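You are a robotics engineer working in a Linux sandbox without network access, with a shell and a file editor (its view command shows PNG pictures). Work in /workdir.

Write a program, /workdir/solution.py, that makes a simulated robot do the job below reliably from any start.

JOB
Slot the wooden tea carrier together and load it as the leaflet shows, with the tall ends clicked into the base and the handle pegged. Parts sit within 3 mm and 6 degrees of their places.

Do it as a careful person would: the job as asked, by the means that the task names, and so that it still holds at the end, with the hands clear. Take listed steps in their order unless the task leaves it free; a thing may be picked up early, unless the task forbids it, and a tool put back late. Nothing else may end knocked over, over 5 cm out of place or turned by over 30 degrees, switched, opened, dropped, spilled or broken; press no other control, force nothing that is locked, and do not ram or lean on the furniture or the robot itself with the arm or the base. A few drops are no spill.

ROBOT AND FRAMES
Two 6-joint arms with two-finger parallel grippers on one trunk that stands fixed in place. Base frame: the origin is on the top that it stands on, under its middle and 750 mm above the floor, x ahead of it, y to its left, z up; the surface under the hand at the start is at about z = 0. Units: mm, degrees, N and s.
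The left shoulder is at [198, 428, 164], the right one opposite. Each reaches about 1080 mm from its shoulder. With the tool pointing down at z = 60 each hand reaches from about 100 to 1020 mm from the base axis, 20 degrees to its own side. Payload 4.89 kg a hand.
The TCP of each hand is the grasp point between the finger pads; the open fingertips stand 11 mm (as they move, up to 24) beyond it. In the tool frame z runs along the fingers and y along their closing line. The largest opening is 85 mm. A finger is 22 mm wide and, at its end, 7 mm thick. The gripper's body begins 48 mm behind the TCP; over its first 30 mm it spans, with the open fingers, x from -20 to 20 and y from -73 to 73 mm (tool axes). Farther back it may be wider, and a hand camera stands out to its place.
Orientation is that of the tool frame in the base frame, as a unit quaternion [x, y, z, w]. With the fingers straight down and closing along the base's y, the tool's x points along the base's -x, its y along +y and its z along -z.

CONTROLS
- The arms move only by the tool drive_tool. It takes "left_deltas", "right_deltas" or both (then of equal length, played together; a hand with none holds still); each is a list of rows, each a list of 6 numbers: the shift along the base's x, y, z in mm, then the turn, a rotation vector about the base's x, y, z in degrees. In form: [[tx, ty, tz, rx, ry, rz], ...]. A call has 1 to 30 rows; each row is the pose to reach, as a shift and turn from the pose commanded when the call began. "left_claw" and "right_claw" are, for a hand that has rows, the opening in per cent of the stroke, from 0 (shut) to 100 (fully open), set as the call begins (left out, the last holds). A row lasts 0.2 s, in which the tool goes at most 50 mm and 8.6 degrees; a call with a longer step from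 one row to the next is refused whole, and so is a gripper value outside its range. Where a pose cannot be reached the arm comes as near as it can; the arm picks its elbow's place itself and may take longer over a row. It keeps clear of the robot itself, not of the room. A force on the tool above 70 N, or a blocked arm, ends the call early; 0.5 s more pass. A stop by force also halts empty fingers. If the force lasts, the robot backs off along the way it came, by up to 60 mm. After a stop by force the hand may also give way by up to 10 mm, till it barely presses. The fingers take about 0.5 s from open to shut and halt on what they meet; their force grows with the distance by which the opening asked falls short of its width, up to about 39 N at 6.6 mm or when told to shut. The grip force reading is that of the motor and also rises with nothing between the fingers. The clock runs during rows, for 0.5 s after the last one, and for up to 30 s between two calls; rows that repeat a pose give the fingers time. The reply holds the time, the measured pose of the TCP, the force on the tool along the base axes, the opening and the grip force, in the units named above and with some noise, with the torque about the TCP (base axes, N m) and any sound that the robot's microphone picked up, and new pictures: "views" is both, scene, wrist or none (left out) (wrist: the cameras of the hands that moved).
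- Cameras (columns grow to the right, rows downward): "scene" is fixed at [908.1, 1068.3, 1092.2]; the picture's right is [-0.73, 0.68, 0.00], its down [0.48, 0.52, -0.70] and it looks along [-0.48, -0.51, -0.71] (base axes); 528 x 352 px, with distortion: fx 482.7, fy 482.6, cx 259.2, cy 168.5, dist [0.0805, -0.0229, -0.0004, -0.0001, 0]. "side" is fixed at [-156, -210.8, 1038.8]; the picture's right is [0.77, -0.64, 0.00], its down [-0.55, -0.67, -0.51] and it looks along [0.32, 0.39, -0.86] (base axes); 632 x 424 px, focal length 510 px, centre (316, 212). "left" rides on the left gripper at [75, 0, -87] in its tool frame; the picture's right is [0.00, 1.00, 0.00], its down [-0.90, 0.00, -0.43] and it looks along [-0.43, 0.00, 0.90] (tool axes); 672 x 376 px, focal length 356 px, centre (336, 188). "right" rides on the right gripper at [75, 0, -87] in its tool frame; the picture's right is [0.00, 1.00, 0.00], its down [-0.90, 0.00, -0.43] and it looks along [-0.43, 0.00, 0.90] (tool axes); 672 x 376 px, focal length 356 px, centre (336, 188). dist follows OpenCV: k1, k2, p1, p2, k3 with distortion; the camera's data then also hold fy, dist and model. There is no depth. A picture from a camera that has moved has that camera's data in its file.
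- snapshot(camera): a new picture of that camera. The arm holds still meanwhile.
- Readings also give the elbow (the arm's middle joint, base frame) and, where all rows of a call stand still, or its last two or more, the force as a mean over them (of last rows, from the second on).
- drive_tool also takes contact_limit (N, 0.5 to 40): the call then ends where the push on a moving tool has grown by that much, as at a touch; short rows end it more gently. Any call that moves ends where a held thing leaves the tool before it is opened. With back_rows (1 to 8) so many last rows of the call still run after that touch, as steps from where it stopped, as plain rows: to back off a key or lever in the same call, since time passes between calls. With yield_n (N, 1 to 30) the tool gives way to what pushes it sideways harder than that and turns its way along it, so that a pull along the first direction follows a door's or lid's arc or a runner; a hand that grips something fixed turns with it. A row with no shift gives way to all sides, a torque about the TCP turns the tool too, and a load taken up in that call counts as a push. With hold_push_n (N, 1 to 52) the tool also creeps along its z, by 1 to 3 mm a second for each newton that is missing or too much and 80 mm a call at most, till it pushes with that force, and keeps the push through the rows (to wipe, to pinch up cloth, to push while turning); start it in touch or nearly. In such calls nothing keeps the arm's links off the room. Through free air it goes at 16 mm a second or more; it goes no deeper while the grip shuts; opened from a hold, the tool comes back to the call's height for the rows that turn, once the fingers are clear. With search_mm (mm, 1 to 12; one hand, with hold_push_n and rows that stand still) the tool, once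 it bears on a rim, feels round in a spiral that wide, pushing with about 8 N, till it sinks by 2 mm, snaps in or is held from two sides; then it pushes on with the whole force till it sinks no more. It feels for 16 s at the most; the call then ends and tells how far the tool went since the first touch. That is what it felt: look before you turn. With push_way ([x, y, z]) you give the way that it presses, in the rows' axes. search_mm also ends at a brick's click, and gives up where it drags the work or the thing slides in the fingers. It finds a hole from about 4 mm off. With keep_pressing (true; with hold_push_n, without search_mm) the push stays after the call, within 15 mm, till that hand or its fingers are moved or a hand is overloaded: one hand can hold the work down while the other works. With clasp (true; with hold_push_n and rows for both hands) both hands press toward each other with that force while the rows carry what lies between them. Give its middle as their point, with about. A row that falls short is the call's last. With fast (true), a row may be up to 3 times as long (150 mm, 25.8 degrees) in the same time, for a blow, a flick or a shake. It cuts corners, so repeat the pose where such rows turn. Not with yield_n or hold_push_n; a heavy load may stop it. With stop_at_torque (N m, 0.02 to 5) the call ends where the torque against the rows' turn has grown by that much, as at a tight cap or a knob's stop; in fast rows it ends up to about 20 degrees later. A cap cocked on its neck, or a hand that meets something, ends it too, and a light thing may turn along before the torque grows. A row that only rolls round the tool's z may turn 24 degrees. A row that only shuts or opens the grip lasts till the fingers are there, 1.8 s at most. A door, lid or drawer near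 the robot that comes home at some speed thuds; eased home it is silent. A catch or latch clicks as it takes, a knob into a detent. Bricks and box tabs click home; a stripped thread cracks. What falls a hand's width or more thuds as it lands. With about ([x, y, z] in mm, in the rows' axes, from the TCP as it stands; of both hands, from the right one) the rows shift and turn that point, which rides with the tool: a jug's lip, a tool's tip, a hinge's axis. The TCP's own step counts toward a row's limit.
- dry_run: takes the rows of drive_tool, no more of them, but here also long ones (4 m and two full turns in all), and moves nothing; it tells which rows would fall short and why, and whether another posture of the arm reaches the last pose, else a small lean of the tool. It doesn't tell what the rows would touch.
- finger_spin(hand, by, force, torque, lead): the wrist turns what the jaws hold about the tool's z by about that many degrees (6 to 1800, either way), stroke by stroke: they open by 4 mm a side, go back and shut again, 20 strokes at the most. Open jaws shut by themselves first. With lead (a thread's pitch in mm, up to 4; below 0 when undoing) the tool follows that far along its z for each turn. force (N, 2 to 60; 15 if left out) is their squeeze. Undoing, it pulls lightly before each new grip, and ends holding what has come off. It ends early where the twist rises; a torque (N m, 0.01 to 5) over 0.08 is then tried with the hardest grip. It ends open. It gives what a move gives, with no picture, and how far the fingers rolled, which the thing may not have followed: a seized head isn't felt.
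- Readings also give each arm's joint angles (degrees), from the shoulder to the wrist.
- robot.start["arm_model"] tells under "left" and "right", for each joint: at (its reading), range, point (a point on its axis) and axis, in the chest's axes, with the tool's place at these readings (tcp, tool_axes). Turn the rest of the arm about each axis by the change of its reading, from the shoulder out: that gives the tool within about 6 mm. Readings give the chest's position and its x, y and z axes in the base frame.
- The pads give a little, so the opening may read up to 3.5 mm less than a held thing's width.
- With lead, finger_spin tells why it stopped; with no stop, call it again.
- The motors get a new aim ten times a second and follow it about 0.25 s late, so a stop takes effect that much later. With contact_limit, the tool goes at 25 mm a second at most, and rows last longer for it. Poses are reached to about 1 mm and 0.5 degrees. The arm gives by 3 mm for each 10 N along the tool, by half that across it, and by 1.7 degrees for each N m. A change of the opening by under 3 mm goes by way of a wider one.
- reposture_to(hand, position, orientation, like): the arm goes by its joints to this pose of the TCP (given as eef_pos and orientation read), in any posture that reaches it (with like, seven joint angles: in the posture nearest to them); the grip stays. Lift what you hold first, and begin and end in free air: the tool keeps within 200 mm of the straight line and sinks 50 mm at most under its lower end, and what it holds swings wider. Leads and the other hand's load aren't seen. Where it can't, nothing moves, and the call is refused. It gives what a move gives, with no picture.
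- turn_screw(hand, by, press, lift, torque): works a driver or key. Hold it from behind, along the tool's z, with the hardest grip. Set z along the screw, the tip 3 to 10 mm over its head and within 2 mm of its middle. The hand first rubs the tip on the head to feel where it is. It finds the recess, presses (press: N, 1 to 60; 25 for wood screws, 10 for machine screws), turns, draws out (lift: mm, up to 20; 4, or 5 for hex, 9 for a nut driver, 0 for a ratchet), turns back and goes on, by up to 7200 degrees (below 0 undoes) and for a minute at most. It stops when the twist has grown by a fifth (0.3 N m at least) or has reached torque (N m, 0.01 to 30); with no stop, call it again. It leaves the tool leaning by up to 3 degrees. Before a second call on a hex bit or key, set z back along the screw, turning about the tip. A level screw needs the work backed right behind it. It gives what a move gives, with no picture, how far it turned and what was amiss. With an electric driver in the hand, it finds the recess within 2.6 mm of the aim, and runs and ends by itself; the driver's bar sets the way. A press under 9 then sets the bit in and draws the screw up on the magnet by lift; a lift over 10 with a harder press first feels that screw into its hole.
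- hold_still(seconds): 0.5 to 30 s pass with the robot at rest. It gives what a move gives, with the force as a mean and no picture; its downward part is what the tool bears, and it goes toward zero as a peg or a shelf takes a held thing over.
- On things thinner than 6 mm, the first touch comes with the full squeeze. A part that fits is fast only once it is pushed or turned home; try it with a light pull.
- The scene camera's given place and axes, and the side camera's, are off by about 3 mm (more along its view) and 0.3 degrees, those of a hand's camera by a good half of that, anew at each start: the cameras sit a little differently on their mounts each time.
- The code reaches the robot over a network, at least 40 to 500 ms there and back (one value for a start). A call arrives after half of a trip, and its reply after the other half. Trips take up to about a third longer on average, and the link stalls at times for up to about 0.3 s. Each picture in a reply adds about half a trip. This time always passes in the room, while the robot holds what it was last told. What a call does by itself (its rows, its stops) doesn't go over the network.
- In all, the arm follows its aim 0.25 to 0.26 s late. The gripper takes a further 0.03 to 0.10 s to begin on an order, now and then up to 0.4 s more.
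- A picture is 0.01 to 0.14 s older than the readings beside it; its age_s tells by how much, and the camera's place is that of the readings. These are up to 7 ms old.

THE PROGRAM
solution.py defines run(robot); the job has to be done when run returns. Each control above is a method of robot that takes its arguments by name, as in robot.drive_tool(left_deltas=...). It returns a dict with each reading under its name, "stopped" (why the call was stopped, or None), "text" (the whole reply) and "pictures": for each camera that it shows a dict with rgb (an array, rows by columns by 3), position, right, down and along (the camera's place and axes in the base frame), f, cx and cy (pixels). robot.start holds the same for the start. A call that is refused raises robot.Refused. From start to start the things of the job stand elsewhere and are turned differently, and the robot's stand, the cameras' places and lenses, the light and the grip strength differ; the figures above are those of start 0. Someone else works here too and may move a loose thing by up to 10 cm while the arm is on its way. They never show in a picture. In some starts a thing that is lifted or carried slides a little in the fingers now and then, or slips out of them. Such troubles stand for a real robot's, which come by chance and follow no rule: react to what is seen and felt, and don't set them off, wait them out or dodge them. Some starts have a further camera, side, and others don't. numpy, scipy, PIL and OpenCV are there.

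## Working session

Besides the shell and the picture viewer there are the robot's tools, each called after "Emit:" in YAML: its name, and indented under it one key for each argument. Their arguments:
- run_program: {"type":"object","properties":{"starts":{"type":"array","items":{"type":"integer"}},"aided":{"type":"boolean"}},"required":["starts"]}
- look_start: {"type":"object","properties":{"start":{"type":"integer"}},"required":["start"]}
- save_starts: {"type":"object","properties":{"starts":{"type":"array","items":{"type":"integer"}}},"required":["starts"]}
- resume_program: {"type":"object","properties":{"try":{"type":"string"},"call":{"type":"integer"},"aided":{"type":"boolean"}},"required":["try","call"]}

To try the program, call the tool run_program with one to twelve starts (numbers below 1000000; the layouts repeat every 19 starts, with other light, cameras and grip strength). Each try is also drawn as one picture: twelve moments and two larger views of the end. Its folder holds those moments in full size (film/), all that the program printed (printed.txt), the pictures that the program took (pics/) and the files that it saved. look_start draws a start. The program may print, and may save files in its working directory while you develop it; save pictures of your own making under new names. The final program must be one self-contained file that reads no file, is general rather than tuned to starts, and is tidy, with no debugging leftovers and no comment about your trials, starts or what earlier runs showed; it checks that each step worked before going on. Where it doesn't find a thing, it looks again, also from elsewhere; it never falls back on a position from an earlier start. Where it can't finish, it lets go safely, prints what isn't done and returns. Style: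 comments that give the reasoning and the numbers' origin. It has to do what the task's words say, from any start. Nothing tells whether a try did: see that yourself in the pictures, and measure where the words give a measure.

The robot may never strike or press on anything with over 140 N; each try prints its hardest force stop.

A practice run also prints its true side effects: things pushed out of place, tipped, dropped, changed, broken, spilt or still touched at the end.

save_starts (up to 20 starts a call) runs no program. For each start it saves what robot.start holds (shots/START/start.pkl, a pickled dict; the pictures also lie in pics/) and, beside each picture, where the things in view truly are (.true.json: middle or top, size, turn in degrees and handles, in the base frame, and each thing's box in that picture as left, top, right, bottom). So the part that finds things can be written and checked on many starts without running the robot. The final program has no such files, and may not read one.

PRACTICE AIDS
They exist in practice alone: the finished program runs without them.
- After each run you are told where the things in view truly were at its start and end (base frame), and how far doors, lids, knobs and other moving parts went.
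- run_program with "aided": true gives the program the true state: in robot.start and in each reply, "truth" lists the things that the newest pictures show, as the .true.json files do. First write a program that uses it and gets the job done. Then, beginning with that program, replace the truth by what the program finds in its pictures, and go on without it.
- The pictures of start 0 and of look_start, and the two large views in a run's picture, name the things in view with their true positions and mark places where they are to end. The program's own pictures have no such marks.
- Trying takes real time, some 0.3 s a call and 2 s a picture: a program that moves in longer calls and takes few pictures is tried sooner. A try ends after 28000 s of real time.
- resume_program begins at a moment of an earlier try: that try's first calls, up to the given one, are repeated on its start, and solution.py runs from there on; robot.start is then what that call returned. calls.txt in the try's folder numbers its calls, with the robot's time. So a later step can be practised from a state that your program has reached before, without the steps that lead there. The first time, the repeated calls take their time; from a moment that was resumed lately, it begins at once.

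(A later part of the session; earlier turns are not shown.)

```bash
cd /workdir; cat src/e_find.py
```

```text
# ---------------------------------------------------------------------------------------------
# Finding things anywhere on the table
# ---------------------------------------------------------------------------------------------

TABLE = (-100.0, 740.0), (-640.0, 920.0)  # x and y of the part that is searched
# Edges agree by 0.5 to 0.9 where a thing is, by 0.3 if it is far and dim, and by 0.45 at the
# most where another thing mimics it from afar.
DOUBTFUL, PRESENT, SURE = 0.25, 0.38, 0.55

# Colours as ranges of log(red / blue) and log(red / green), wide enough for the cameras' casts.
TINTS = {CUP: ((-0.2, 0.6), (-0.2, 0.2)), CREAMER: ((-0.25, 0.9), (-0.2, 0.4)),
         POT: ((-2, -0.15), (-1, 0)), LID: ((-2, -0.3), (-1, -0.1)),
         PEG: ((0.3, 1.6), (0.1, 0.7)), RAIL: ((0.3, 2), (0.42, 2)), TALL_END: ((0.4, 2), (0.2, 0.9)),
         **dict.fromkeys((CROSS, CENTRE, BAR), ((0.12, 1.1), (-0.02, 0.4)))}


def tinted(shape, colours):
    """Which of the colours a thing may have."""
    levels = np.log(colours + 14.0)
    tints, (low, high) = levels[..., :1] - levels[..., [2, 1]], np.transpose(TINTS[shape])
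    return np.all((tints > low) & (tints < high), -1)


def ring_points(radius, z):
    return [(radius * np.cos(a), radius * np.sin(a), z) for a in np.arange(12) * np.pi / 6]


SKINS = {CUP: ring_points(26, 68), CREAMER: ring_points(21, 74), POT: ring_points(25, 58),
         LID: ring_points(18, 8), PEG: ring_points(2, 40), RAIL: beads((-100, 0, 41), (100, 0, 41), 20)}


def right_colour(views, thing, things):
    """Whether a thing has its colour in most of the views that show it."""
    if thing.shape not in SKINS:
        return True
    points, right = apply(thing.pose, SKINS[thing.shape]), []
    for view in views:
        seen = view.sees(points, [other for other in things if other is not thing])
        columns, rows = np.round(view.project(points[seen])).astype(int).T
        right += list(tinted(thing.shape, view.rgb[rows, columns]))
    return len(right) > 0 and np.mean(right) > 0.4


class Chart:
    """The views redrawn on the table's grid as if all in them lay at one height. What truly
    lies at that height falls on the same cells in all of them."""

    def __init__(self, views, things, height, region, cell=2.0):
        self.cell = cell
        self.xs, self.ys = (np.arange(low, high, cell) for low, high in region)
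        points = np.stack(np.meshgrid(self.xs, self.ys, [height]), -1)[:, :, 0]
        self.edges = np.zeros(points.shape[:2], np.complex64)
        self.count = np.zeros(points.shape[:2], np.float32)
        self.warmth = np.zeros(points.shape[:2], np.float32)  # red above blue, as of bare wood
        for view in views:
            coarse = points[2::5, 2::5]
            seen = view.sees(coarse.reshape(-1, 3), things).reshape(coarse.shape[:2])
            seen = cv2.resize(seen.astype(np.float32), points.shape[1::-1]) > 0.7
            if seen.any():
                box = ndimage.find_objects(seen.astype(int))[0]
                rgb = cv2.remap(view.rgb, view.project(points[box]).astype(np.float32), None,
                                cv2.INTER_LINEAR, borderMode=cv2.BORDER_REPLICATE)
                self.edges[box] += seen[box] * (edge_field(rgb) @ (1, 1j))
                self.warmth[box] += seen[box] * (rgb[..., 0].astype(float) - rgb[..., 2])
                self.count[box] += seen[box]

    def agreement(self, points, tangents):
        """For a pattern of edges put down at each cell: the summed agreement, and the count."""
        cells = np.round(points[:, :2] / self.cell).astype(int)
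        reach = np.abs(cells).max()
        kernel = np.zeros((2 * reach + 1, 2 * reach + 1), np.complex64)
        kernel[cells[:, 1] + reach, cells[:, 0] + reach] = -(tangents[:, :2] @ (1, 1j)) ** 2

        def spread(values, weights):
            return cv2.filter2D(np.ascontiguousarray(values), -1, np.ascontiguousarray(weights),
                                borderType=cv2.BORDER_CONSTANT)

        return np.array([spread(self.edges.real, kernel.real) + spread(self.edges.imag, kernel.imag),
                         spread(self.count, np.abs(kernel))])

    def peaks(self, scores, least, yaws=0):
        """Poses on the table where the scores are highest for 12 mm around, the best first."""
        tops = (scores == ndimage.maximum_filter(scores, int(24 / self.cell))) & (scores > least)
        rows, columns = np.argwhere(tops)[np.argsort(-scores[tops])[:80]].T
        yaws = np.broadcast_to(yaws, scores.shape)[rows, columns]
        return [pose(x, y, 0, yaw) for x, y, yaw in zip(self.xs[columns], self.ys[rows], yaws)]


class Kit:
    """Things that stand together, as (shape, pose in the first one's frame); the heights of
    their clearest edges, and the turn after which they look the same."""

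    def __init__(self, members, heights, period=0, number=1):
        self.members, self.heights, self.period, self.number = members, heights, period, number
        self.shape = members[0][0]

    def at(self, frame):
        group = [Thing(shape, frame @ offset) for shape, offset in self.members]
        for thing in group:
            thing.group, thing.fallen = group, tilt_of(frame) > 45
        return group

    def pattern(self, height):
        """Points and tangents of the level top edges at one height, but for those of filled slots."""
        group, rows = self.at(HERE), []
        for thing in group:
            s = thing.shape.samples
            points = apply(thing.pose, s[:, :3])
            free = gaps_to([other for other in group if other is not thing], np.insert(points, 3, 0, 1)[:, None]) > 3
            top = (np.maximum(s[:, 8], s[:, 11]) > 0.9) & (np.abs(points[:, 2] - height) < 1.5)
            rows.append(np.c_[points, s[:, 3:6] @ thing.pose[:3, :3].T][free & top])
        return np.hsplit(np.vstack(rows), 2)


HERE = np.eye(4)
KITS = [Kit([(BASE, HERE)], [18], 180),
        Kit([(END_RACK, HERE)] + [(TALL_END if abs(y) > 20 else CROSS, pose(0, y, RACK_FLOOR))
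                                  for y in END_SLOTS], [18, 57], 180),
        Kit([(RAIL_RACK, HERE)] + [(CENTRE if y < 0 else RAIL, pose(0, y, RACK_FLOOR))
                                   for y in RAIL_SLOTS], [18, 47], 360),
        Kit([(BAR, pose(z=BAR_REST))], [38], 180), Kit([(BAR_RACK, HERE)], [24], 180),
        Kit([(CUP, HERE)], [68], number=4), Kit([(POT, HERE)], [58]), Kit([(LID, HERE)], [10, 26]),
        Kit([(CREAMER, HERE)], [74]), Kit([(PEG, HERE)], [], number=2)]
LYING = pose(z=7, pitch=90) @ pose(z=-36)  # a peg on its side, about the middle of its head


def edge_guesses(views, things, kit, region):
    """A list, in a list, of the poses at which a kit's top edges agree best with the charts."""
    layers = [(Chart(views, things, height, region, 3.5 if kit.period else 2.0), *kit.pattern(height))
              for height in kit.heights]
    chart = layers[0][0]
    best, best_yaw = np.full(chart.count.shape, -1.0), np.zeros(chart.count.shape)
    for yaw in np.arange(0, min(kit.period, 180) or 1, 3.0):
        turn = pose(yaw=yaw)
        total, count = sum(layer.agreement(apply(turn, points), apply(turn, tangents))
                           for layer, points, tangents in layers)
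        scores = total / (count + 0.5 * sum(len(points) for _, points, _ in layers))
        best_yaw[scores > best] = yaw
        best = np.maximum(best, scores)
    return [chart.peaks(best, 0.1, best_yaw)]


def peg_guesses(views, things, region):
    """Lists of poses of a standing and of a lying peg, where a spot of its head's size is warmer
    than its surroundings. It is too small to be told by its edges alone."""
    guesses = []
    for height, posture in ((40, HERE), (7, LYING)):
        chart = Chart(views, things, height, region)
        spot, around = (cv2.GaussianBlur(chart.warmth, (0, 0), width / chart.cell)
                        / (cv2.GaussianBlur(chart.count, (0, 0), width / chart.cell) + 0.2) for width in (4, 14))
        guesses.append([at @ posture for at in chart.peaks((spot - around) * (chart.count > 0), 6)])
    return guesses


def overlaps(thing, others):
    """Whether a thing would stand inside one of the others."""
    low, high = thing.shape.low, thing.shape.high
    core = [(low + high) / 2 + (high - low) * np.array(share) for share in itertools.product(
        (-0.3, 0, 0.3), (-0.3, 0, 0.3), (-0.4, 0, 0.3))]
    return gaps_to(others, np.c_[apply(thing.pose, core), np.ones(len(core))][None])[0] < 0


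def find_spout(views, body, things):
    """Spins the creamer to where it shows best. A scan would turn its contour along with it.
    Where the spout is hidden all turns do equally well, and then the belief holds."""
    start, views, scores = body.frame, [view.blurred(1) for view in views], {}
    for yaw in range(-180, 180, 5):
        body.place(start @ pose(yaw=yaw))
        scores[yaw] = support(views, body.members, things) - 0.03 * min(abs(yaw) / 60, 1)
    body.place(start @ pose(yaw=max(scores, key=scores.get)))
    body.prior = body.frame


def find_lengthwise(views, body, things, reach=30):
    """Slides a wooden part along itself to where its ends, notches and holes show best. Its long
    edges agree anywhere along it, and drown those in a scan."""
    start, views, scores = body.frame, [view.blurred(1) for view in views], {}
    along = body.members[0].pose[:3, 0]
    for shift in np.arange(-reach, reach + 1, 1.5):
        body.place(moved(start, shift * along))
        scores[shift] = support(views, body.members, things, along) - 0.1 * min(abs(shift) / 10, 1)
    body.place(moved(start, max(scores, key=scores.get) * along))
    body.prior = body.frame


def fit_on_table(views, group, things, reach, swing):
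    """Fits things that stand or lie on the table as one, within `reach` mm and `swing` degrees
    of their poses, and returns how well their edges then agree."""
    first = group[0]
    frame = pose(*(apply(first.pose, (0, 0, 36)) if first.shape is PEG else first.middle)[:2])
    spout = first.shape is CREAMER and not swing
    body = Body(group, [4, 4, 0, 0, 0, 10 if swing or spout else 0], frame)
    scan(views, body, things, [reach, reach, 0, 0, 0, swing])
    if spout:
        find_spout(views, body, things)
    if first.shape is BAR:
        find_lengthwise(views, body, things)
    fit(views, [body], things)
    return support(views, group, things)


def sightings(views, things, kit, region=TABLE):
    """(agreement, things) for the places among the known things where a kit seems to stand,
    the likeliest first."""
    found = []
    for guesses in edge_guesses(views, things, kit, region) if kit.heights else peg_guesses(views, things, region):
        free = (guess for guess in guesses if not overlaps(kit.at(guess)[0], things))
        for guess in itertools.islice(free, kit.number + (1 if kit.period else 3)):
            swing = 180 if tilt_of(guess) > 45 else 3 if kit.period else 0
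            for turn in (0, 180) if kit.period == 360 else (0,):
                group = kit.at(guess @ pose(yaw=turn))
                score = fit_on_table(views, group, things, 5, swing)
                if all(right_colour(views, thing, things + group) for thing in group):
                    found.append((score, group))
    return sorted(found, key=lambda sighting: -sighting[0])


def find_leaflet(views):
    """The leaflet, as the place of a white border with something darker outside; or None."""
    def border(inset):
        up = np.array([0.5, 0, 0.866])
        corners = [up * v + Y * u for u, v in ((inset - 210, 300), (inset - 210, inset),
                                               (210 - inset, inset), (210 - inset, 300))]
        return np.vstack([np.linspace(start, end, 11) for start, end in zip(corners, corners[1:])])

    frames = pose(520, 140) @ grid_of([140, 600, 0, 0, 0, 12], [8, 12, 1, 1, 1, 3])
    total = np.zeros((2, len(frames)))
    for view in views:
        white = view.rgb.min(2) / np.float32(255)
        for part in np.array_split(np.arange(len(frames)), 8):
            inner, outer = (view.project(border(inset) @ frames[part, :3, :3].transpose(0, 2, 1)
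                                         + frames[part, None, :3, 3]).astype(np.float32) for inset in (10, -10))
            seen = view.inside(inner) & view.inside(outer)
            step = cv2.remap(white, inner, None, cv2.INTER_LINEAR) - cv2.remap(white, outer, None, cv2.INTER_LINEAR)
            total[:, part] += np.sum(step * seen, 1), np.sum(seen, 1)
    leaflet = Thing(LEAFLET, frames[np.argmax(total[0] / (total[1] + 20))])
    return leaflet if fit_on_table(views, [leaflet], [], 14, 3) > PRESENT else None


def find_in_hand(views, body, things):
    """Puts a held thing, whose body has the tool's frame, where it shows best. Between the pads
    it can only slide and turn in their plane; a small slide is likelier than a large one."""
    start, swing, tried = body.frame, body.spread[4], []
    for ranges, pixels in (([8, 0, 8, 0, 1.5 * swing, 0], 2.5), ([24, 0, 18, 0, 12 * swing, 0], 4.5)):
        body.place(start)
        scan(views, body, things, ranges, pixels)
        scan(views, body, things, [2, 0, 2, 0, swing / 2, 0], 1.2)
        tried.append((support(views, body.members, things) - 0.1 * len(tried), body.frame))
        if tried[0][0] > SURE:
            break
    body.place(max(tried, key=lambda option: option[0])[1])
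    body.prior = body.frame
    if not body.members[0].shape.round:
        find_lengthwise(views, body, things)


# ---------------------------------------------------------------------------------------------
# Finding a thing that has fallen, and may lie any way up on anything
# ---------------------------------------------------------------------------------------------

def out_of_place(view, things):
    """For each pixel, from 0 to 1, how unlike it is to the known thing that should show there.
    Darker does not count, for that is mostly shadow."""
    behind = np.zeros(view.size[::-1], np.int32)
    solids = [(apply(thing.pose, solid.corners), number)
              for number, thing in enumerate(things, 1) for solid in thing.shape.solids]
    for corners, number in sorted(solids, key=lambda solid: solid[0][:, 2].max()):
        if apply(inv(view.camera), corners)[:, 2].min() > 5:
            cv2.fillConvexPoly(behind, cv2.convexHull(np.round(view.project(corners)).astype(np.int32)), number)
    red, green, blue = np.log(cv2.GaussianBlur(view.rgb, (0, 0), 0.7) + 14.0).transpose(2, 0, 1)
    colours, odds = np.dstack([red - green, green - blue, red]), np.zeros(behind.shape)
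    for number in np.unique(behind):
        off = colours[behind == number] - np.median(colours[behind == number], 0)
        usual = np.maximum(3.7 * np.median(np.abs(off), 0), (0.07, 0.09, 0.45))  # 2.5 deviations
        odds[behind == number] = np.sum((np.maximum(off, (-9, -9, 0)) / usual) ** 2, 1) ** 2
    return odds / (1 + odds)


def clues_in(view, shape, things):
    """A copy of a view for a search. Its field keeps the edges that the known things do not
    account for, and gains a third layer for what is out of place and has the sought colour."""
    solid = [thing for thing in things if thing.shape.round or thing.shape in (LEAFLET, MAST)]
    pixels = np.stack(np.meshgrid(*(np.arange(1.5, size, 4) for size in view.size)), -1)
    rays = apply(view.camera, np.insert((pixels - view.centre) / view.f, 2, 1, 2) * 1500).reshape(-1, 3)
    free = in_sight(view.camera[:3, 3], rays, [*view.hands, *solid], view.links).reshape(pixels.shape[:2])
    free = cv2.resize(ndimage.minimum_filter(free, 2).astype(np.uint8), view.size)
    coloured = tinted(shape, cv2.GaussianBlur(view.rgb, (0, 0), 0.7))
    strange = free * coloured * out_of_place(view, things)
    for thing in (thing for thing in things if thing not in solid and len(thing.shape.samples)):
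        for pixel in view.project(edges_in(view, [thing], things)[0]):
            cv2.circle(free, np.round(pixel).astype(int), 3, 0, -1)
    edges = view.field * free[..., None]
    edges -= cv2.GaussianBlur(edges, (0, 0), 25) * free[..., None]  # the wood's grain
    edges *= np.where(ndimage.maximum_filter(coloured, 5), 1, 0.3)[..., None]
    view = copy.copy(view)
    view.field = np.dstack([edges, strange]).astype(np.float32)
    return view


class Search:
    """Guesses at the pose of a thing's middle. Each climbs to its own best, while the views are
    blurred less and less and the worse guesses drop out."""

    ROUNDS = (1200, 6), (500, 4), (200, 2.5), (60, 1.3)  # guesses kept, and blur in mm

    def __init__(self, views, shape, things, region, random):
        self.shape, self.region, self.random = shape, region, random
        clues, middle = [clues_in(view, shape, things) for view in views], np.r_[np.mean(region, 1), 0]
        self.views = {blur: [view.blurred(blur * view.f / norm(view.camera[:3, 3] - middle)) for view in clues]
                      for _, blur in self.ROUNDS}
        edges = shape.samples
        if shape.round:
            edges = np.vstack([np.hstack(shape.edges_seen_from(300 * (X + up * Z))[:2]) for up in (-1, 1)])
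        self.edges = random.permutation(np.c_[edges[:, :3] - shape.middle, edges[:, 3:]])
        inner = random.uniform(shape.low, shape.high, (2000, 3))
        self.inner = inner[shape.distance(inner) < -2] - shape.middle

    def scores(self, poses, blur=ROUNDS[-1][1]):
        """The agreement of the edges, with a bonus for covering what is out of place."""
        edges, total, cover = self.edges[:int(400 / blur)], np.zeros((2, len(poses))), 0
        inner = self.inner[:int(100 / blur)] @ poses[:, :3, :3].transpose(0, 2, 1) + poses[:, None, :3, 3]
        for view in self.views[blur]:
            eye = np.einsum("nij,ni->nj", poses[:, :3, :3], view.camera[:3, 3] - poses[:, :3, 3])
            if self.shape.round:  # its contour is that for an eye on its x, so it is spun toward the eye
                spins = twist(np.degrees(np.arctan2(eye[:, 1:2], eye[:, :1])) * np.eye(6)[5])
                total += agreement(view, edges[:, :3], edges[:, 3:6], poses @ spins)
            else:
                facing = [eye @ normals.T > np.sum(normals * edges[:, :3], 1)
                          for normals in (edges[:, 6:9], edges[:, 9:12])]
                total += agreement(view, edges[:, :3], edges[:, 3:6], poses, np.logical_or(*facing))
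            cover += cv2.remap(view.field, view.project(inner).astype(np.float32), None, cv2.INTER_NEAREST)[..., 2]
        return (total[0] / (total[1] + len(edges)) + min(0.4, 0.8 / blur) * cover.mean(1) / len(self.views[blur])
                + 0.01 * np.minimum(inner[..., 2].min(1), 0))

    def strewn(self, count):
        """Poses in which the thing may have come to rest. Half of them are flat on one side, and
        most have their lowest point on the table, or on the base or a rack."""
        shape, random = self.shape, self.random
        flat = Rotation.from_rotvec(random.uniform(-np.pi, np.pi, (count // 2, 1)) * Z)
        flat *= Rotation.create_group("O")[random.integers(24, size=count // 2)]
        turns = Rotation.concatenate([flat, Rotation.random(count // 2, random)])
        lowest = (turns.as_matrix()[:, 2] @ (shape.corners - shape.middle).T).min(1)
        return twist(np.c_[random.uniform(*np.transpose(self.region), (count, 2)),
                           random.choice([0, 0, 0, 18, 18, 35, 55, 70], count) - lowest, turns.as_rotvec(degrees=True)])

    def steps(self, count, size):
        """Changes of a few of the six numbers, from a third of the size to 12 times as much. The
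        turns are about the thing's corners and edges, so that one edge can stay where it fits."""
        half, random = (self.shape.high - self.shape.low) / 2, self.random
        strides = np.r_[1, 1, 1, np.degrees(1 / np.sqrt(half @ half - half ** 2))]  # 1 mm at its ends
        steps = twist(random.normal(0, size, (count, 6)) * strides * (random.random((count, 6)) < 0.4)
                      * 10 ** random.uniform(-0.5, 1.1, (count, 1)))
        pivots = half * random.integers(-1, 2, (count, 3))
        steps[:, :3, 3] += pivots - np.einsum("nij,nj->ni", steps[:, :3, :3], pivots)
        return steps

    def best(self, count):
        """So many of the best poses that differ from each other."""
        def top(poses, keep, blur):
            return poses[np.argsort(-self.scores(poses, blur))[:keep]]

        batches = 4 + int(np.prod(np.ptp(self.region, 1)) / 100 ** 2)
        poses = np.vstack([top(self.strewn(30000), 200, self.ROUNDS[0][1]) for _ in range(batches)])
        for keep, blur in self.ROUNDS:
            poses = top(poses, keep, blur)
            for _ in range(12):
                tries = poses[:, None] @ self.steps(16 * len(poses), blur).reshape(-1, 16, 4, 4)
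                tries[:, 0] = poses
                scores = self.scores(tries.reshape(-1, 4, 4), blur).reshape(-1, 16)
                poses = tries[np.arange(len(poses)), scores.argmax(1)]
        found = []
        for at in top(poses, *self.ROUNDS[-1]):
            if all(norm(at[:3, 3] - T[:3, 3]) > 8 or abs(at[:3, 2] @ T[:3, 2]) < 0.97 for T in found):
                found.append(at)
        return found[:count]


def unrest(thing, things):
    """How far a thing is from being at rest: in the air, sunk into something, or with its middle
    beside all that bears it. Upright, it may stand in a slot that the solids leave filled."""
    gaps = gaps_to([GROUND, *things], thing.balls[:, None])
    borne = cv2.convexHull(thing.balls[gaps < max(gaps.min(), 0) + 6, :2].astype(np.float32))
    sunk = 0 if tilt_of(thing.pose) < 6 and thing.pose[2, 3] > -2 else -gaps.min()
    return max(gaps.min() - 2, sunk - 3, 0) + max(-cv2.pointPolygonTest(borne, thing.middle[:2], True) - 4, 0)


def squared(shape, frame):
    """A pose of a thing's middle, turned about its top till the nearest of its axes is upright."""
    up = frame[2, :3]
    axis = np.sign(up) * (np.abs(up) == np.abs(up).max())
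    if shape.round and not axis[2]:
        axis = unit(up * (1, 1, 0))
    top = axis * (shape.high - shape.middle)
    turn = unit(np.cross(axis, up)) * np.degrees(np.arccos(min(axis @ up, 1)))
    return frame @ pose(*top) @ twist(np.r_[0, 0, 0, turn]) @ pose(*-top)


def fit_fallen(views, thing, things, region, hints, random):
    """Puts a thing where it shows best, in a region or near one of the poses that are hinted at.
    Returns how well its edges then agree."""
    shape, results = thing.shape, []
    search = Search(views, shape, things, region, random)
    # It looks much the same turned over; and a hidden foot lets an upright board seem to lean.
    frames = [at @ pose(roll=roll) for at in search.best(6) for roll in (0, 90 if shape is BAR else 180)]
    starts = [(frame, False) for frame in frames] + [(squared(shape, frame), True) for frame in frames]
    for frame, square in starts + [(at @ pose(*shape.middle), tilt_of(at) < 1) for at in hints]:
        thing.pose = frame @ pose(*-shape.middle)
        swings = np.array([5, 5, 5 * (shape is CREAMER or not shape.round)])
        if square and not shape.round:
            swings = np.where(np.abs(frame[2, :3]) > 0.9, 5, 0.3)
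        body = Body([thing], [4, 4, 4, *swings], frame)
        if square or shape is CREAMER:
            scan(views, body, things, [3, 3, 3, 0, 0, 0] if shape.round else [14, 3, 3, 0, 0, 0])
        if shape is CREAMER:
            find_spout(views, body, things)
        fit(views, [body], things)
        if right_colour(views, thing, things):
            agreed, likely = support(views, [thing], things), np.abs(body.frame[2, :3]).max() > 0.998
            merit = agreed + search.scores(body.frame[None])[0] + 0.1 * likely - 0.015 * min(unrest(thing, things), 15)
            results.append((merit, agreed, thing.pose))
    _, agreed, thing.pose = max(results, key=lambda result: result[0], default=(0, 0, thing.pose))
    return agreed


def canonical(shape, at):
    """Of the poses that look like `at`, the one that the grips are made for: the bar with its
    top up, and a round thing with its y level."""
    if shape is BAR and at[2, 2] < 0:
        return at @ pose(z=14, roll=180)
    if shape.round and shape is not CREAMER:
        return at @ pose(yaw=np.degrees(np.arctan2(at[2, 1], at[2, 0])))
    return at
```

```bash
cd /workdir; cat src/d_vision.py; cat dev/log.py
```

```text
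# ---------------------------------------------------------------------------------------------
# Seeing: edge models fitted to the hand cameras' pictures
# ---------------------------------------------------------------------------------------------

LINEAR = ((np.arange(256) / 255) ** 2.2).astype(np.float32)  # grey levels as light


def edge_field(rgb):
    """Edge directions as doubled angles, so that an edge's two polarities agree. Contrast is
    relative, for shaded parts to count, and saturates well above the picture's grain."""
    levels = cv2.GaussianBlur(np.log(rgb.astype(np.float32) + 14), (0, 0), 0.8)
    gx, gy = (cv2.Sobel(levels, -1, *order, ksize=3) / 8 for order in ((1, 0), (0, 1)))
    xx, yy, xy = (np.sum(a * b, 2) for a, b in ((gx, gx), (gy, gy), (gx, gy)))
    floor = max(0.06 ** 2, 9 * np.median(xx + yy))
    return np.dstack([xx - yy, 2 * xy]) / (xx + yy + floor)[..., None]


class Sight:
    """What a hand's camera can see from a tool pose, with both arms in its way."""

    def __init__(self, arm, other, tool, q, picture):
        self.arm, self.mount, self.correction = arm, tool @ arm.lens, arm.eye
        self.f, self.size = picture["f"], np.array(picture["rgb"].shape[1::-1])
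        self.centre = np.array([picture["cx"], picture["cy"]]) - 0.5  # as an array index
        self.hands = [Thing(hand_shape(round(arm.gap)), tool),
                      Thing(hand_shape(round(other.gap)), other.tool)]
        self.links = np.concatenate(arm.link_balls(q)[0][:3] + other.link_balls(other.q)[0], 1)[0]

    @property
    def camera(self):
        return self.mount @ self.correction

    def project(self, points):
        """Array indices (column, row) of points; far outside for those behind the camera."""
        local = apply(inv(self.camera), points)
        return self.centre + self.f * local[..., :2] / np.maximum(local[..., 2:], 1e-3)

    def inside(self, pixels, border=2):
        return np.all((pixels > border) & (pixels < self.size - 1 - border), -1)

    def sees(self, points, things, own=None):
        """Which points are in the picture and not behind the robot or one of the things."""
        seen = self.inside(self.project(points), 5)
        seen[seen] = in_sight(self.camera[:3, 3], points[seen], [*self.hands, *things], self.links, own)
        return seen


class View(Sight):
    """A hand camera's picture."""

    def __init__(self, arm, other, picture):
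        super().__init__(arm, other, arm.tool, arm.q, picture)
        self.rgb = np.ascontiguousarray(picture["rgb"])
        self.light = LINEAR[self.rgb]
        self.field = edge_field(self.rgb)

    def blurred(self, pixels):
        view = copy.copy(self)
        view.field = cv2.GaussianBlur(self.field, (0, 0), pixels)
        return view

    def edge_peaks(self, pixels, normals, reach):
        """Along each normal, the offsets and strengths of the four clearest colour steps."""
        offsets = np.arange(-reach - 1.5, reach + 1.6, 0.5)
        grid = pixels[:, None] + offsets[:, None] * normals[:, None]
        along = normals[:, None, ::-1] * (1, -1)
        profile = sum(cv2.remap(self.light, (grid + k * along).astype(np.float32), None,
                                cv2.INTER_CUBIC, borderMode=cv2.BORDER_REPLICATE) for k in (-1, 0, 1)) / 3
        profile = np.maximum(profile, 0)
        # A step is placed in linear light, where blur does not shift it, and weighed in grey levels.
        rise = norm(profile[:, 2:] - profile[:, :-2])
        grey = norm(np.sqrt(profile[:, 2:] + 0.002) - np.sqrt(profile[:, :-2] + 0.002))
        before, at, after = rise[:, :-2], rise[:, 1:-1], rise[:, 2:]
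        strength = np.where((at >= before) & (at > after), grey[:, 1:-1], 0)
        where = offsets[2:-2] + 0.25 * (before - after) / np.minimum(before - 2 * at + after, -1e-9)
        best = np.argsort(-strength, 1)[:, :4]
        return np.take_along_axis(where, best, 1), np.take_along_axis(strength, best, 1)


def in_sight(eye, points, things, balls, own=None):
    """Which points the eye sees past the things and the balls. The points lie on `own`."""
    seen = np.ones(len(points), bool)
    rays = points - eye
    lengths = norm(rays)
    rays = rays / lengths[:, None]

    def passing(centres):
        """How near each ray comes to each centre."""
        ahead = (centres - eye) @ rays.T
        nearest = np.clip(ahead, 0, lengths)
        return np.sqrt(np.maximum(norm(centres - eye)[:, None] ** 2 - nearest * (2 * ahead - nearest), 0))

    if len(balls):
        seen &= np.all(passing(balls[:, :3]) > balls[:, 3:], 0)
    for thing in things:
        near = seen & (passing(thing.middle[None])[0] < thing.shape.radius)
        if near.any():
            to_thing = inv(thing.pose)
            local = apply(to_thing, eye), apply(to_thing, points[near])
            grow = 1.5 if thing is not own else -4.0 if thing.shape.round else -1.0
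            seen[near] = ~np.any([solid.hides(*local, grow) for solid in thing.shape.solids], 0)
    return seen


def edges_in(view, members, things):
    """Points and tangents of the members' edges that the view shows apart from each other."""
    found = []
    for number, thing in enumerate(members):
        points, tangents, edge = thing.shape.edges_seen_from(apply(inv(thing.pose), view.camera[:3, 3]))
        # A peg that stands on the table has its shaft in the shade of its head, too dark to show.
        shaded = thing.shape is PEG and thing.pose[2, 3] < 60 and thing.pose[2, 2] > 0.7
        seen = (points[:, 2] > PEG_SHAFT) | (not shaded)
        points = apply(thing.pose, points)
        seen &= view.sees(points, {*things, *members}, thing)
        found.append(np.c_[points, tangents @ thing.pose[:3, :3].T, edge + 1000 * number][seen])
    found = np.vstack(found)
    pixels = view.project(found[:, :3])
    ahead = view.project(found[:, :3] + found[:, 3:6]) - pixels
    scale = view.f / norm(found[:, :3] - view.camera[:3, 3])
    keep = norm(ahead) > 0.25 * scale  # not seen end-on
    return found[keep, :3], found[keep, 3:6], found[keep, 6]


def picture_normals(view, points, tangents):
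    pixels = view.project(points)
    return pixels, unit(view.project(points + tangents) - pixels)[..., ::-1] * (1, -1)


class Body:
    """Things that move as one in a fit. `spread` is how far they may be off: shifts and turns
    in the axes of `frame`. Riders move along, but their edges do not count."""

    def __init__(self, members, spread=(1,) * 6, frame=None, riders=()):
        self.members, self.spread = members, np.maximum(spread, 1e-3)
        # Rebuilt from six numbers, since rounding errors in a rotation would grow from fit to fit.
        self.frame = self.prior = twist(untwist(members[0].pose if frame is None else frame))
        self.offsets = {thing: twist(untwist(inv(self.frame) @ thing.pose)) for thing in (*members, *riders)}

    def shift(self, step):
        self.place(self.frame @ twist(step))

    def place(self, frame):
        self.frame = frame
        for thing, offset in self.offsets.items():
            thing.pose = frame @ offset


def levelled(group):
    """The body of the carrier or of a rack, set flat on the table. In a fit it may rise by
    about 1 mm, as the arms' readings are off by that much from place to place."""
    loose = [thing for thing in group if thing.shape.round or thing.shape is BAR]
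    body = Body([thing for thing in group if thing not in loose], [4, 4, 1, 0.1, 0.1, 2], riders=loose)
    body.prior = pose(*body.frame[:2, 3], 0, yaw_of(body.frame))
    body.place(body.prior)
    return body


class Mount:
    """Views whose cameras move as one in a fit, by about so many mm and degrees."""

    def __init__(self, views, shift=2.0, turn=0.35):  # what mounts and readings are off by
        self.views, self.spread = views, np.repeat([shift, turn], 3)
        self.frame = self.prior = np.eye(4)

    def shift(self, step):
        self.frame = self.frame @ twist(step)
        for view in self.views:
            view.correction = view.correction @ twist(step)


def mounts_for(views, arm):
    """Lets each view shift by itself, so that it tells only how things stand to each other. The
    views of `arm` stay nearly as they are: they tie the things to that arm's readings."""
    return [Mount([view], 0.2, 0.05) if view.arm is arm else Mount([view]) for view in views]


def fit(views, bodies, things, mounts=(), doubt=(2.0, 1.0, 0.5)):
    """Moves the bodies and the mounts until the bodies' edges lie on those in the views. `doubt`
    is how many pixels the edges may be off, round by round."""
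    movers = [*bodies, *mounts]
    spread = np.concatenate([mover.spread for mover in movers])
    for blur in doubt:
        sightings = []
        for body, view in itertools.product(bodies, views):
            points, tangents, edges = edges_in(view, body.members, things)
            if len(points):
                pixels, normals = picture_normals(view, points, tangents)
                offsets, strengths = view.edge_peaks(pixels, normals, np.ceil(2.5 * blur + 0.5))
                sightings.append((body, view, apply(inv(body.frame), points), normals,
                                  np.sum(pixels * normals, 1)[:, None] + offsets,
                                  strengths ** 2 / (strengths ** 2 + 0.04 ** 2) * (strengths + 0.1),
                                  crowded(pixels, normals, edges)))
        for _ in range(6):
            off = np.concatenate([untwist(inv(mover.prior) @ mover.frame) for mover in movers])
            normal, right = np.diag(spread ** -2.0), -off / spread ** 2
            for body, view, local, normals, peaks, strengths, crowd in sightings:
                to_camera = inv(view.camera) @ body.frame
                seen = apply(to_camera, local)
                pixels = view.centre + view.f * seen[:, :2] / seen[:, 2:]
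                misses = peaks - np.sum(pixels * normals, 1)[:, None]
                likely = strengths * np.exp(-0.5 * (misses / blur) ** 2)
                miss = np.take_along_axis(misses, likely.argmax(1)[:, None], 1)[:, 0]
                weight = likely.max(1) / (likely.max(1) + 0.05) * np.where(crowd, 0.15, 1) / (0.3 + blur) ** 2
                slope = view.f / seen[:, 2:] * np.c_[normals, -np.sum(normals * seen[:, :2], 1) / seen[:, 2]]
                in_body = slope @ to_camera[:3, :3]
                rows = np.zeros((len(miss), len(movers), 6))
                rows[:, movers.index(body)] = np.c_[in_body, np.radians(np.cross(local, in_body))]
                for mount in mounts:
                    if view in mount.views:
                        rows[:, movers.index(mount)] = -np.c_[slope, np.radians(np.cross(seen, slope))]
                rows = rows.reshape(len(miss), -1)
                normal += rows.T * weight @ rows
                right += rows.T @ (weight * miss)
            for mover, step in zip(movers, np.linalg.solve(normal, right).reshape(-1, 6)):
                mover.shift(step)


def crowded(pixels, normals, edges):
    """Which edge points have another edge running beside them, too near to tell the two apart."""
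    first, second = cKDTree(pixels).query_pairs(7, output_type="ndarray").T
    beside = ((edges[first] != edges[second]) & (np.abs(np.sum(normals[first] * normals[second], 1)) > 0.95)
              & (np.abs(np.sum((pixels[first] - pixels[second]) * normals[first], 1)) < 2.2)
              & (np.abs(np.sum((pixels[first] - pixels[second]) * normals[first], 1)) > 0.5))
    return np.isin(np.arange(len(pixels)), np.r_[first[beside], second[beside]])


def agreement(view, points, tangents, changes, shown=True):
    """How well the picture's edges run along the given ones after each of the pose changes:
    the sum over the points that are shown and in the picture, from -1 to 1 each, and their number."""
    sums, counts = np.zeros((2, len(changes)))
    shown = np.broadcast_to(shown, (len(changes), len(points)))
    to_camera = (inv(view.camera) @ changes).astype(np.float32)
    points, tangents = np.c_[points, np.ones(len(points))].T.astype(np.float32), tangents.T.astype(np.float32)
    for start in range(0, len(changes), 2000):
        part = np.s_[start:start + 2000]
        p, t = to_camera[part, :3] @ points, to_camera[part, :3, :3] @ tangents
        depth = np.maximum(p[:, 2], 1e-3)
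        u, v = p[:, 0] / depth, p[:, 1] / depth
        du, dv = t[:, 0] - u * t[:, 2], t[:, 1] - v * t[:, 2]
        u, v = (np.float32(c) + np.float32(view.f) * w for c, w in zip(view.centre, (u, v)))
        found = cv2.remap(view.field, u, v, cv2.INTER_LINEAR)
        seen = shown[part] & (u > 0) & (u < view.size[0] - 1) & (v > 0) & (v < view.size[1] - 1)
        sums[part] = np.sum(seen * (found[..., 0] * (dv * dv - du * du) - found[..., 1] * 2 * du * dv)
                            / (du * du + dv * dv + 1e-6), 1)
        counts[part] = np.sum(seen, 1)
    return sums, counts


def grid_of(ranges, steps):
    """Pose changes on a grid: six half-ranges and steps, for shifts and turns."""
    axes = [np.arange(-(r // s), r // s + 0.5) * s if r else [0.0] for r, s in zip(ranges, steps)]
    return twist(np.stack(np.meshgrid(*axes, indexing="ij"), -1).reshape(-1, 6))


def scan(views, body, things, ranges, pixels=1.5):
    """Puts the body at the pose on a grid where its edges agree best, so that a fit does not
    settle on a neighbouring edge."""
    middle = body.members[0].middle
    step = pixels * min(norm(view.camera[:3, 3] - middle) / view.f for view in views)
    lever = max(norm(t.middle - body.frame[:3, 3]) + 0.7 * t.shape.radius for t in body.members)
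    changes = grid_of(ranges, [step] * 3 + [np.degrees(step / lever)] * 3)
    frames = body.frame @ changes
    total = np.zeros((2, len(frames)))
    for view in views:
        points, tangents, _ = edges_in(view, body.members, things)
        if len(points):
            few = np.s_[::1 + len(points) // 160]
            total += agreement(view.blurred(pixels / 2), points[few], tangents[few], frames @ inv(body.frame))
    # Long edges agree as well after a shift along them, so of near equals the nearer one wins.
    scores = total[0] / (total[1] + 10) - 0.03 * norm(changes[:, :3, 3]) / max(*ranges[:3], 1)
    body.place(frames[scores.argmax()])
    body.prior = body.frame


def support(views, members, things, but_along=(0, 0, 0)):
    """The mean agreement of the members' edges with the views where they now stand; it tends
    to 0 where few of them are in sight. Edges along one direction can be left out."""
    total = np.zeros(2)
    for view in views:
        points, tangents, _ = edges_in(view, members, things)
        if len(points):
            total += np.ravel(agreement(view, points, tangents, np.eye(4)[None], np.abs(tangents @ but_along) < 0.9))
    return total[0] / (total[1] + 8)


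# ---- development log (not part of the final program) ----
import pickle, time, base64, zlib, io, traceback, builtins
np.set_printoptions(precision=1, suppress=True, linewidth=200)
LOG = None
def log(*a):
    global LOG
    LOG = LOG or open('log.txt', 'a')
    builtins.print(*a, file=LOG, flush=True)
def print(*a):
    log('>>', *a)
    if a[0].startswith('Giving up'): log(traceback.format_exc())
    if 'is in its place' not in a[0] and SAID.get(a[0][:40], 0) < 2: builtins.print(f'#{Counting.it.n}', a[0][:110])
    SAID[a[0][:40]] = SAID.get(a[0][:40], 0) + 1
SAID = {}
def pp(T): return np.r_[T[:3,3],Rotation.from_matrix(T[:3,:3]).as_euler('ZYX',degrees=True)].round(1)
class Counting:
    def __init__(s, robot, n=0): s.r, s.n, s.start, s.Refused, s.seen = robot, n, robot.start, robot.Refused, {}; Counting.it = s; s.t0 = time.time(); s.truths = {}
    def __getattr__(s, name):
        f = getattr(s.r, name)
        def call(**k):
            out = f(**k); s.n += 1; s.last = out
            if name != 'snapshot':
                a = 'left' if 'left_deltas' in k else 'right'
                extra = [l for l in out['text'].splitlines() if ':' not in l[:24] or l.startswith(('heard', 'stopped', 'note'))]
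                log(f'   #{s.n} t{out["time_s"]:.0f}', a[0], len(k[a + '_deltas']), {q: v for q, v in k.items() if 'deltas' not in q} or '', np.array(out[a + '_eef_pos']), 'F', np.array(out[a + '_force']), 'gap', out[a + '_finger_gap'], *extra)
            else:
                log(f'   #{s.n} snap', k['camera'])
                if out.get('truth'): s.truths[s.n] = out['truth']; pickle.dump(out['truth'], open(f'truth_{s.n}.pkl', 'wb'))
            return out
        return call
def _named():
    g = {k: v for k, v in globals().items() if isinstance(v, (type, Shape, Thing)) and getattr(v, '__module__', None) == Thing.__module__}
    return g
def save_state(job):
    ids = {id(v): k for k, v in _named().items()}; ids[id(job.rig.robot)] = 'ROBOT'
    class P(pickle.Pickler):
        def persistent_id(s, o): return ids.get(id(o))
    pics = {k: {q: v for q, v in p.items() if q != 'rgb'} for k, p in job.rig.robot.start['pictures'].items()}
    with open(f'state_{job.rig.robot.n}.pkl', 'wb') as f: P(f).dump((job, pics))
def load_state(robot, data):
    g = dict(_named(), ROBOT=robot)
    class U(pickle.Unpickler):
        def persistent_load(s, k): return g[k]
    job, pics = U(io.BytesIO(data)).load()
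    robot.start = dict(robot.start, pictures={k: dict(p, rgb=np.zeros((376, 672, 3), np.uint8)) for k, p in pics.items()})
    return job
def shot(view, members, things, name, s=2):
    im = cv2.resize(view.rgb[:, :, ::-1], None, fx=s, fy=s, interpolation=cv2.INTER_CUBIC)
    P, _, _ = edges_in(view, list(members), things)
    for p in (view.project(P) + .5) * s - .5: cv2.circle(im, tuple(np.round(p * 8).astype(int)), 6, (0, 255, 0), -1, cv2.LINE_AA, 3)
    cv2.imwrite(name + '.jpg', im[::-1, ::-1])
def wrapped(cls, name):
    def deco(g):
        f = getattr(cls, name); setattr(cls, name, lambda *a, **k: g(f, *a, **k))
    return deco
@wrapped(Job, 'step')
def _(f, s):
    Counting.it.job = s; save_state(s); log(f'== step at #{s.rig.robot.n} real {time.time() - s.rig.robot.t0:.0f}s cpu {time.process_time():.0f}s'); return f(s)
@wrapped(Hands, 'grasp')
def _(f, s, plan, r):
    log('GRASP', plan.thing.name, pp(plan.thing.pose), plan.arm.name, 'grip', pp(plan.grip.tool), *(('to', plan.place.host.name, pp(plan.place.at), 'drop', plan.place.drop) if plan.place else ['rough']))
    h = f(s, plan, r); log(' grasped at', pp(plan.thing.pose), 'hold off', untwist(h @ plan.grip.tool)); return h
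def dump(name, obj):
    ids = {id(v): k for k, v in _named().items()}; ids[id(Counting.it)] = 'ROBOT'
    class P(pickle.Pickler):
        def persistent_id(s, o): return ids.get(id(o))
    with open(name + '.pkl', 'wb') as f: P(f).dump(obj)
View.__getstate__ = lambda s: {k: v for k, v in s.__dict__.items() if k not in ('rgb', 'light', 'field')}
def _copy_view(s): v = object.__new__(View); v.__dict__.update(s.__dict__); return v
View.__copy__ = _copy_view
@wrapped(Eyes, 'look')
def _(f, s, arm):
    v = f(s, arm); v.call = s.rig.robot.n; v.position = np.array(s.rig.robot.last['pictures'][arm.name]['position']); return v
def truth_line(thing, views):
    "true offset of a thing from the base, beside the believed one"
    ts = [t for v in views for t in Counting.it.truths.get(v.call, ())]
    base = [t for t in ts if t['name'] == 'grooved base']; b = [t for t in Counting.it.job.rig.things if t.shape is BASE][0]
    ts = [t for t in ts if thing.name.split()[-1] in t['name'].split()[1:] and norm(np.array(t['centre']) - thing.middle) < 30]
    if not ts or not base: return ''
    t = min(ts, key=lambda t: norm(np.array(t['centre']) - thing.middle))
    R = pose(yaw=yaw_of(b.pose))[:3, :3]
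    true = R.T @ (np.array(t['centre']) - base[-1]['centre']); mine = R.T @ (thing.middle - b.middle)
    return f"TRUE {true} tilt {t['tilt']} yaw {wrap(t['yaw'] - base[-1]['yaw'], 180):.0f} mine-true {mine - true} tilt {tilt_of(thing.pose):.1f}"
@wrapped(Hands, 'measure')
def _(f, s, plan, views, **k):
    dump(f'm{s.rig.robot.n}', (s, plan, views, k))
    g, h = plan.arm.grip, plan.place.host.pose; f(s, plan, views, **k); T = s.rig.things
    log(f' measured m{s.rig.robot.n}', plan.thing.name, len(views), 'slip', untwist(plan.arm.grip @ inv(g)), 'host', untwist(inv(h) @ plan.place.host.pose)[[0, 1, 2, 5]], 'sup', np.array([100 * support([v], [plan.thing], T) for v in views]).astype(int), 'goal', pp(inv(plan.goal) @ plan.thing.pose), truth_line(plan.thing, views))
    for k, v in enumerate(views): shot(v, plan.place.host.group + [plan.thing], T, f'm{s.rig.robot.n}_{k}')
for _name in ('lower', 'slide', 'peg'):
    @wrapped(Hands, _name)
    def _(f, s, plan, _name=_name):
        ok = f(s, plan); log(' ', _name, ok, pp(inv(plan.goal) @ plan.thing.pose)); return ok
@wrapped(Hands, 'peg_top')
def _(f, s, plan):
    h = f(s, plan); log(' peg top', round(h, 1)); return h
@wrapped(Job, 'error_of')
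def _(f, s, thing, views):
    dump(f'c{s.rig.robot.n}_{thing.name[:3]}', (s, thing, views))
    e = f(s, thing, views)
    log(f' error c{s.rig.robot.n}', thing.name, len(views), None if e is None else round(e, 2), pp(inv(s.carrier[0].pose @ s.places[thing]) @ thing.pose)[:4], 'sup', round(support(views, [thing], s.rig.things), 2), truth_line(thing, views))
    for k, v in enumerate(views): shot(v, s.carrier, s.rig.things, f'c{s.rig.robot.n}_{k}')
    return e
@wrapped(Job, 'mend')
def _(f, s, thing):
    print(f'mend {thing.name} {s.errors.get(thing, 0):.2f}'); f(s, thing)
@wrapped(Eyes, 'confirm')
def _(f, s, group, views, *a):
    b = group[0].pose; ok = f(s, group, views, *a)
    log(' confirm', group[0].name, ok, untwist(inv(b) @ group[0].pose)[[0, 1, 5]], round(support(views, group, s.rig.things), 2)); return ok
def truth_near(thing, views):
    ts = [t for v in views for t in Counting.it.truths.get(v.call, ()) if thing.name.split()[-1] in t['name'].split()[1:] and 'rack' not in t['name']]
    t = min(ts, key=lambda t: norm(np.array(t['centre']) - thing.middle) - 300 * (t['tilt'] > 8), default=None)
    return t and f"TRUE {t['centre']} tilt {t['tilt']} yaw {t['yaw']} mine-true {thing.middle - t['centre']}"
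_fit_fallen = fit_fallen
def fit_fallen(views, thing, things, region, hints, random):
    name = f'f{Counting.it.n}'; dump(name, (thing, things, views, region)); pickle.dump(hints, open(name + "h.pkl", "wb")); t0 = time.process_time()
    score = _fit_fallen(views, thing, things, region, hints, random)
    log(' fallen', name, thing.name, len(views), f'score {score:.2f} cpu {time.process_time() - t0:.0f}', thing.middle, f'tilt {tilt_of(thing.pose):.0f}', truth_near(thing, views))
    for k, v in enumerate(views[:3]): shot(v, [thing], things, f'{name}_{k}')
    return score
@wrapped(Hands, 'hand_over')
def _(f, s, give, take):
    log('HANDOVER', give.thing.name, pp(give.goal), 'taker grip', pp(take.grip.tool)); f(s, give, take)
@wrapped(Eyes, 'survey')
def _(f, s):
    f(s)
    for t in s.rig.things:
        if t is t.group[0]: log(' found', t.name, pp(t.pose))
    for a in s.rig.arms: log(' eye', a.name, untwist(a.eye), round(a.level, 1))
_run = run
def run(robot):
    if 'BLOB' in globals():
        robot = Counting(robot, CALL); job = load_state(robot, zlib.decompress(base64.b64decode(BLOB))); job.rig.read(robot.start)
        Eyes.survey = lambda s: None
        globals()['Job'] = lambda robot: job
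    else:
        robot = Counting(robot)
    try: _run(robot)
    finally: log(f'== end at #{robot.n} real {time.time() - robot.t0:.0f}s cpu {time.process_time():.0f}s')
```

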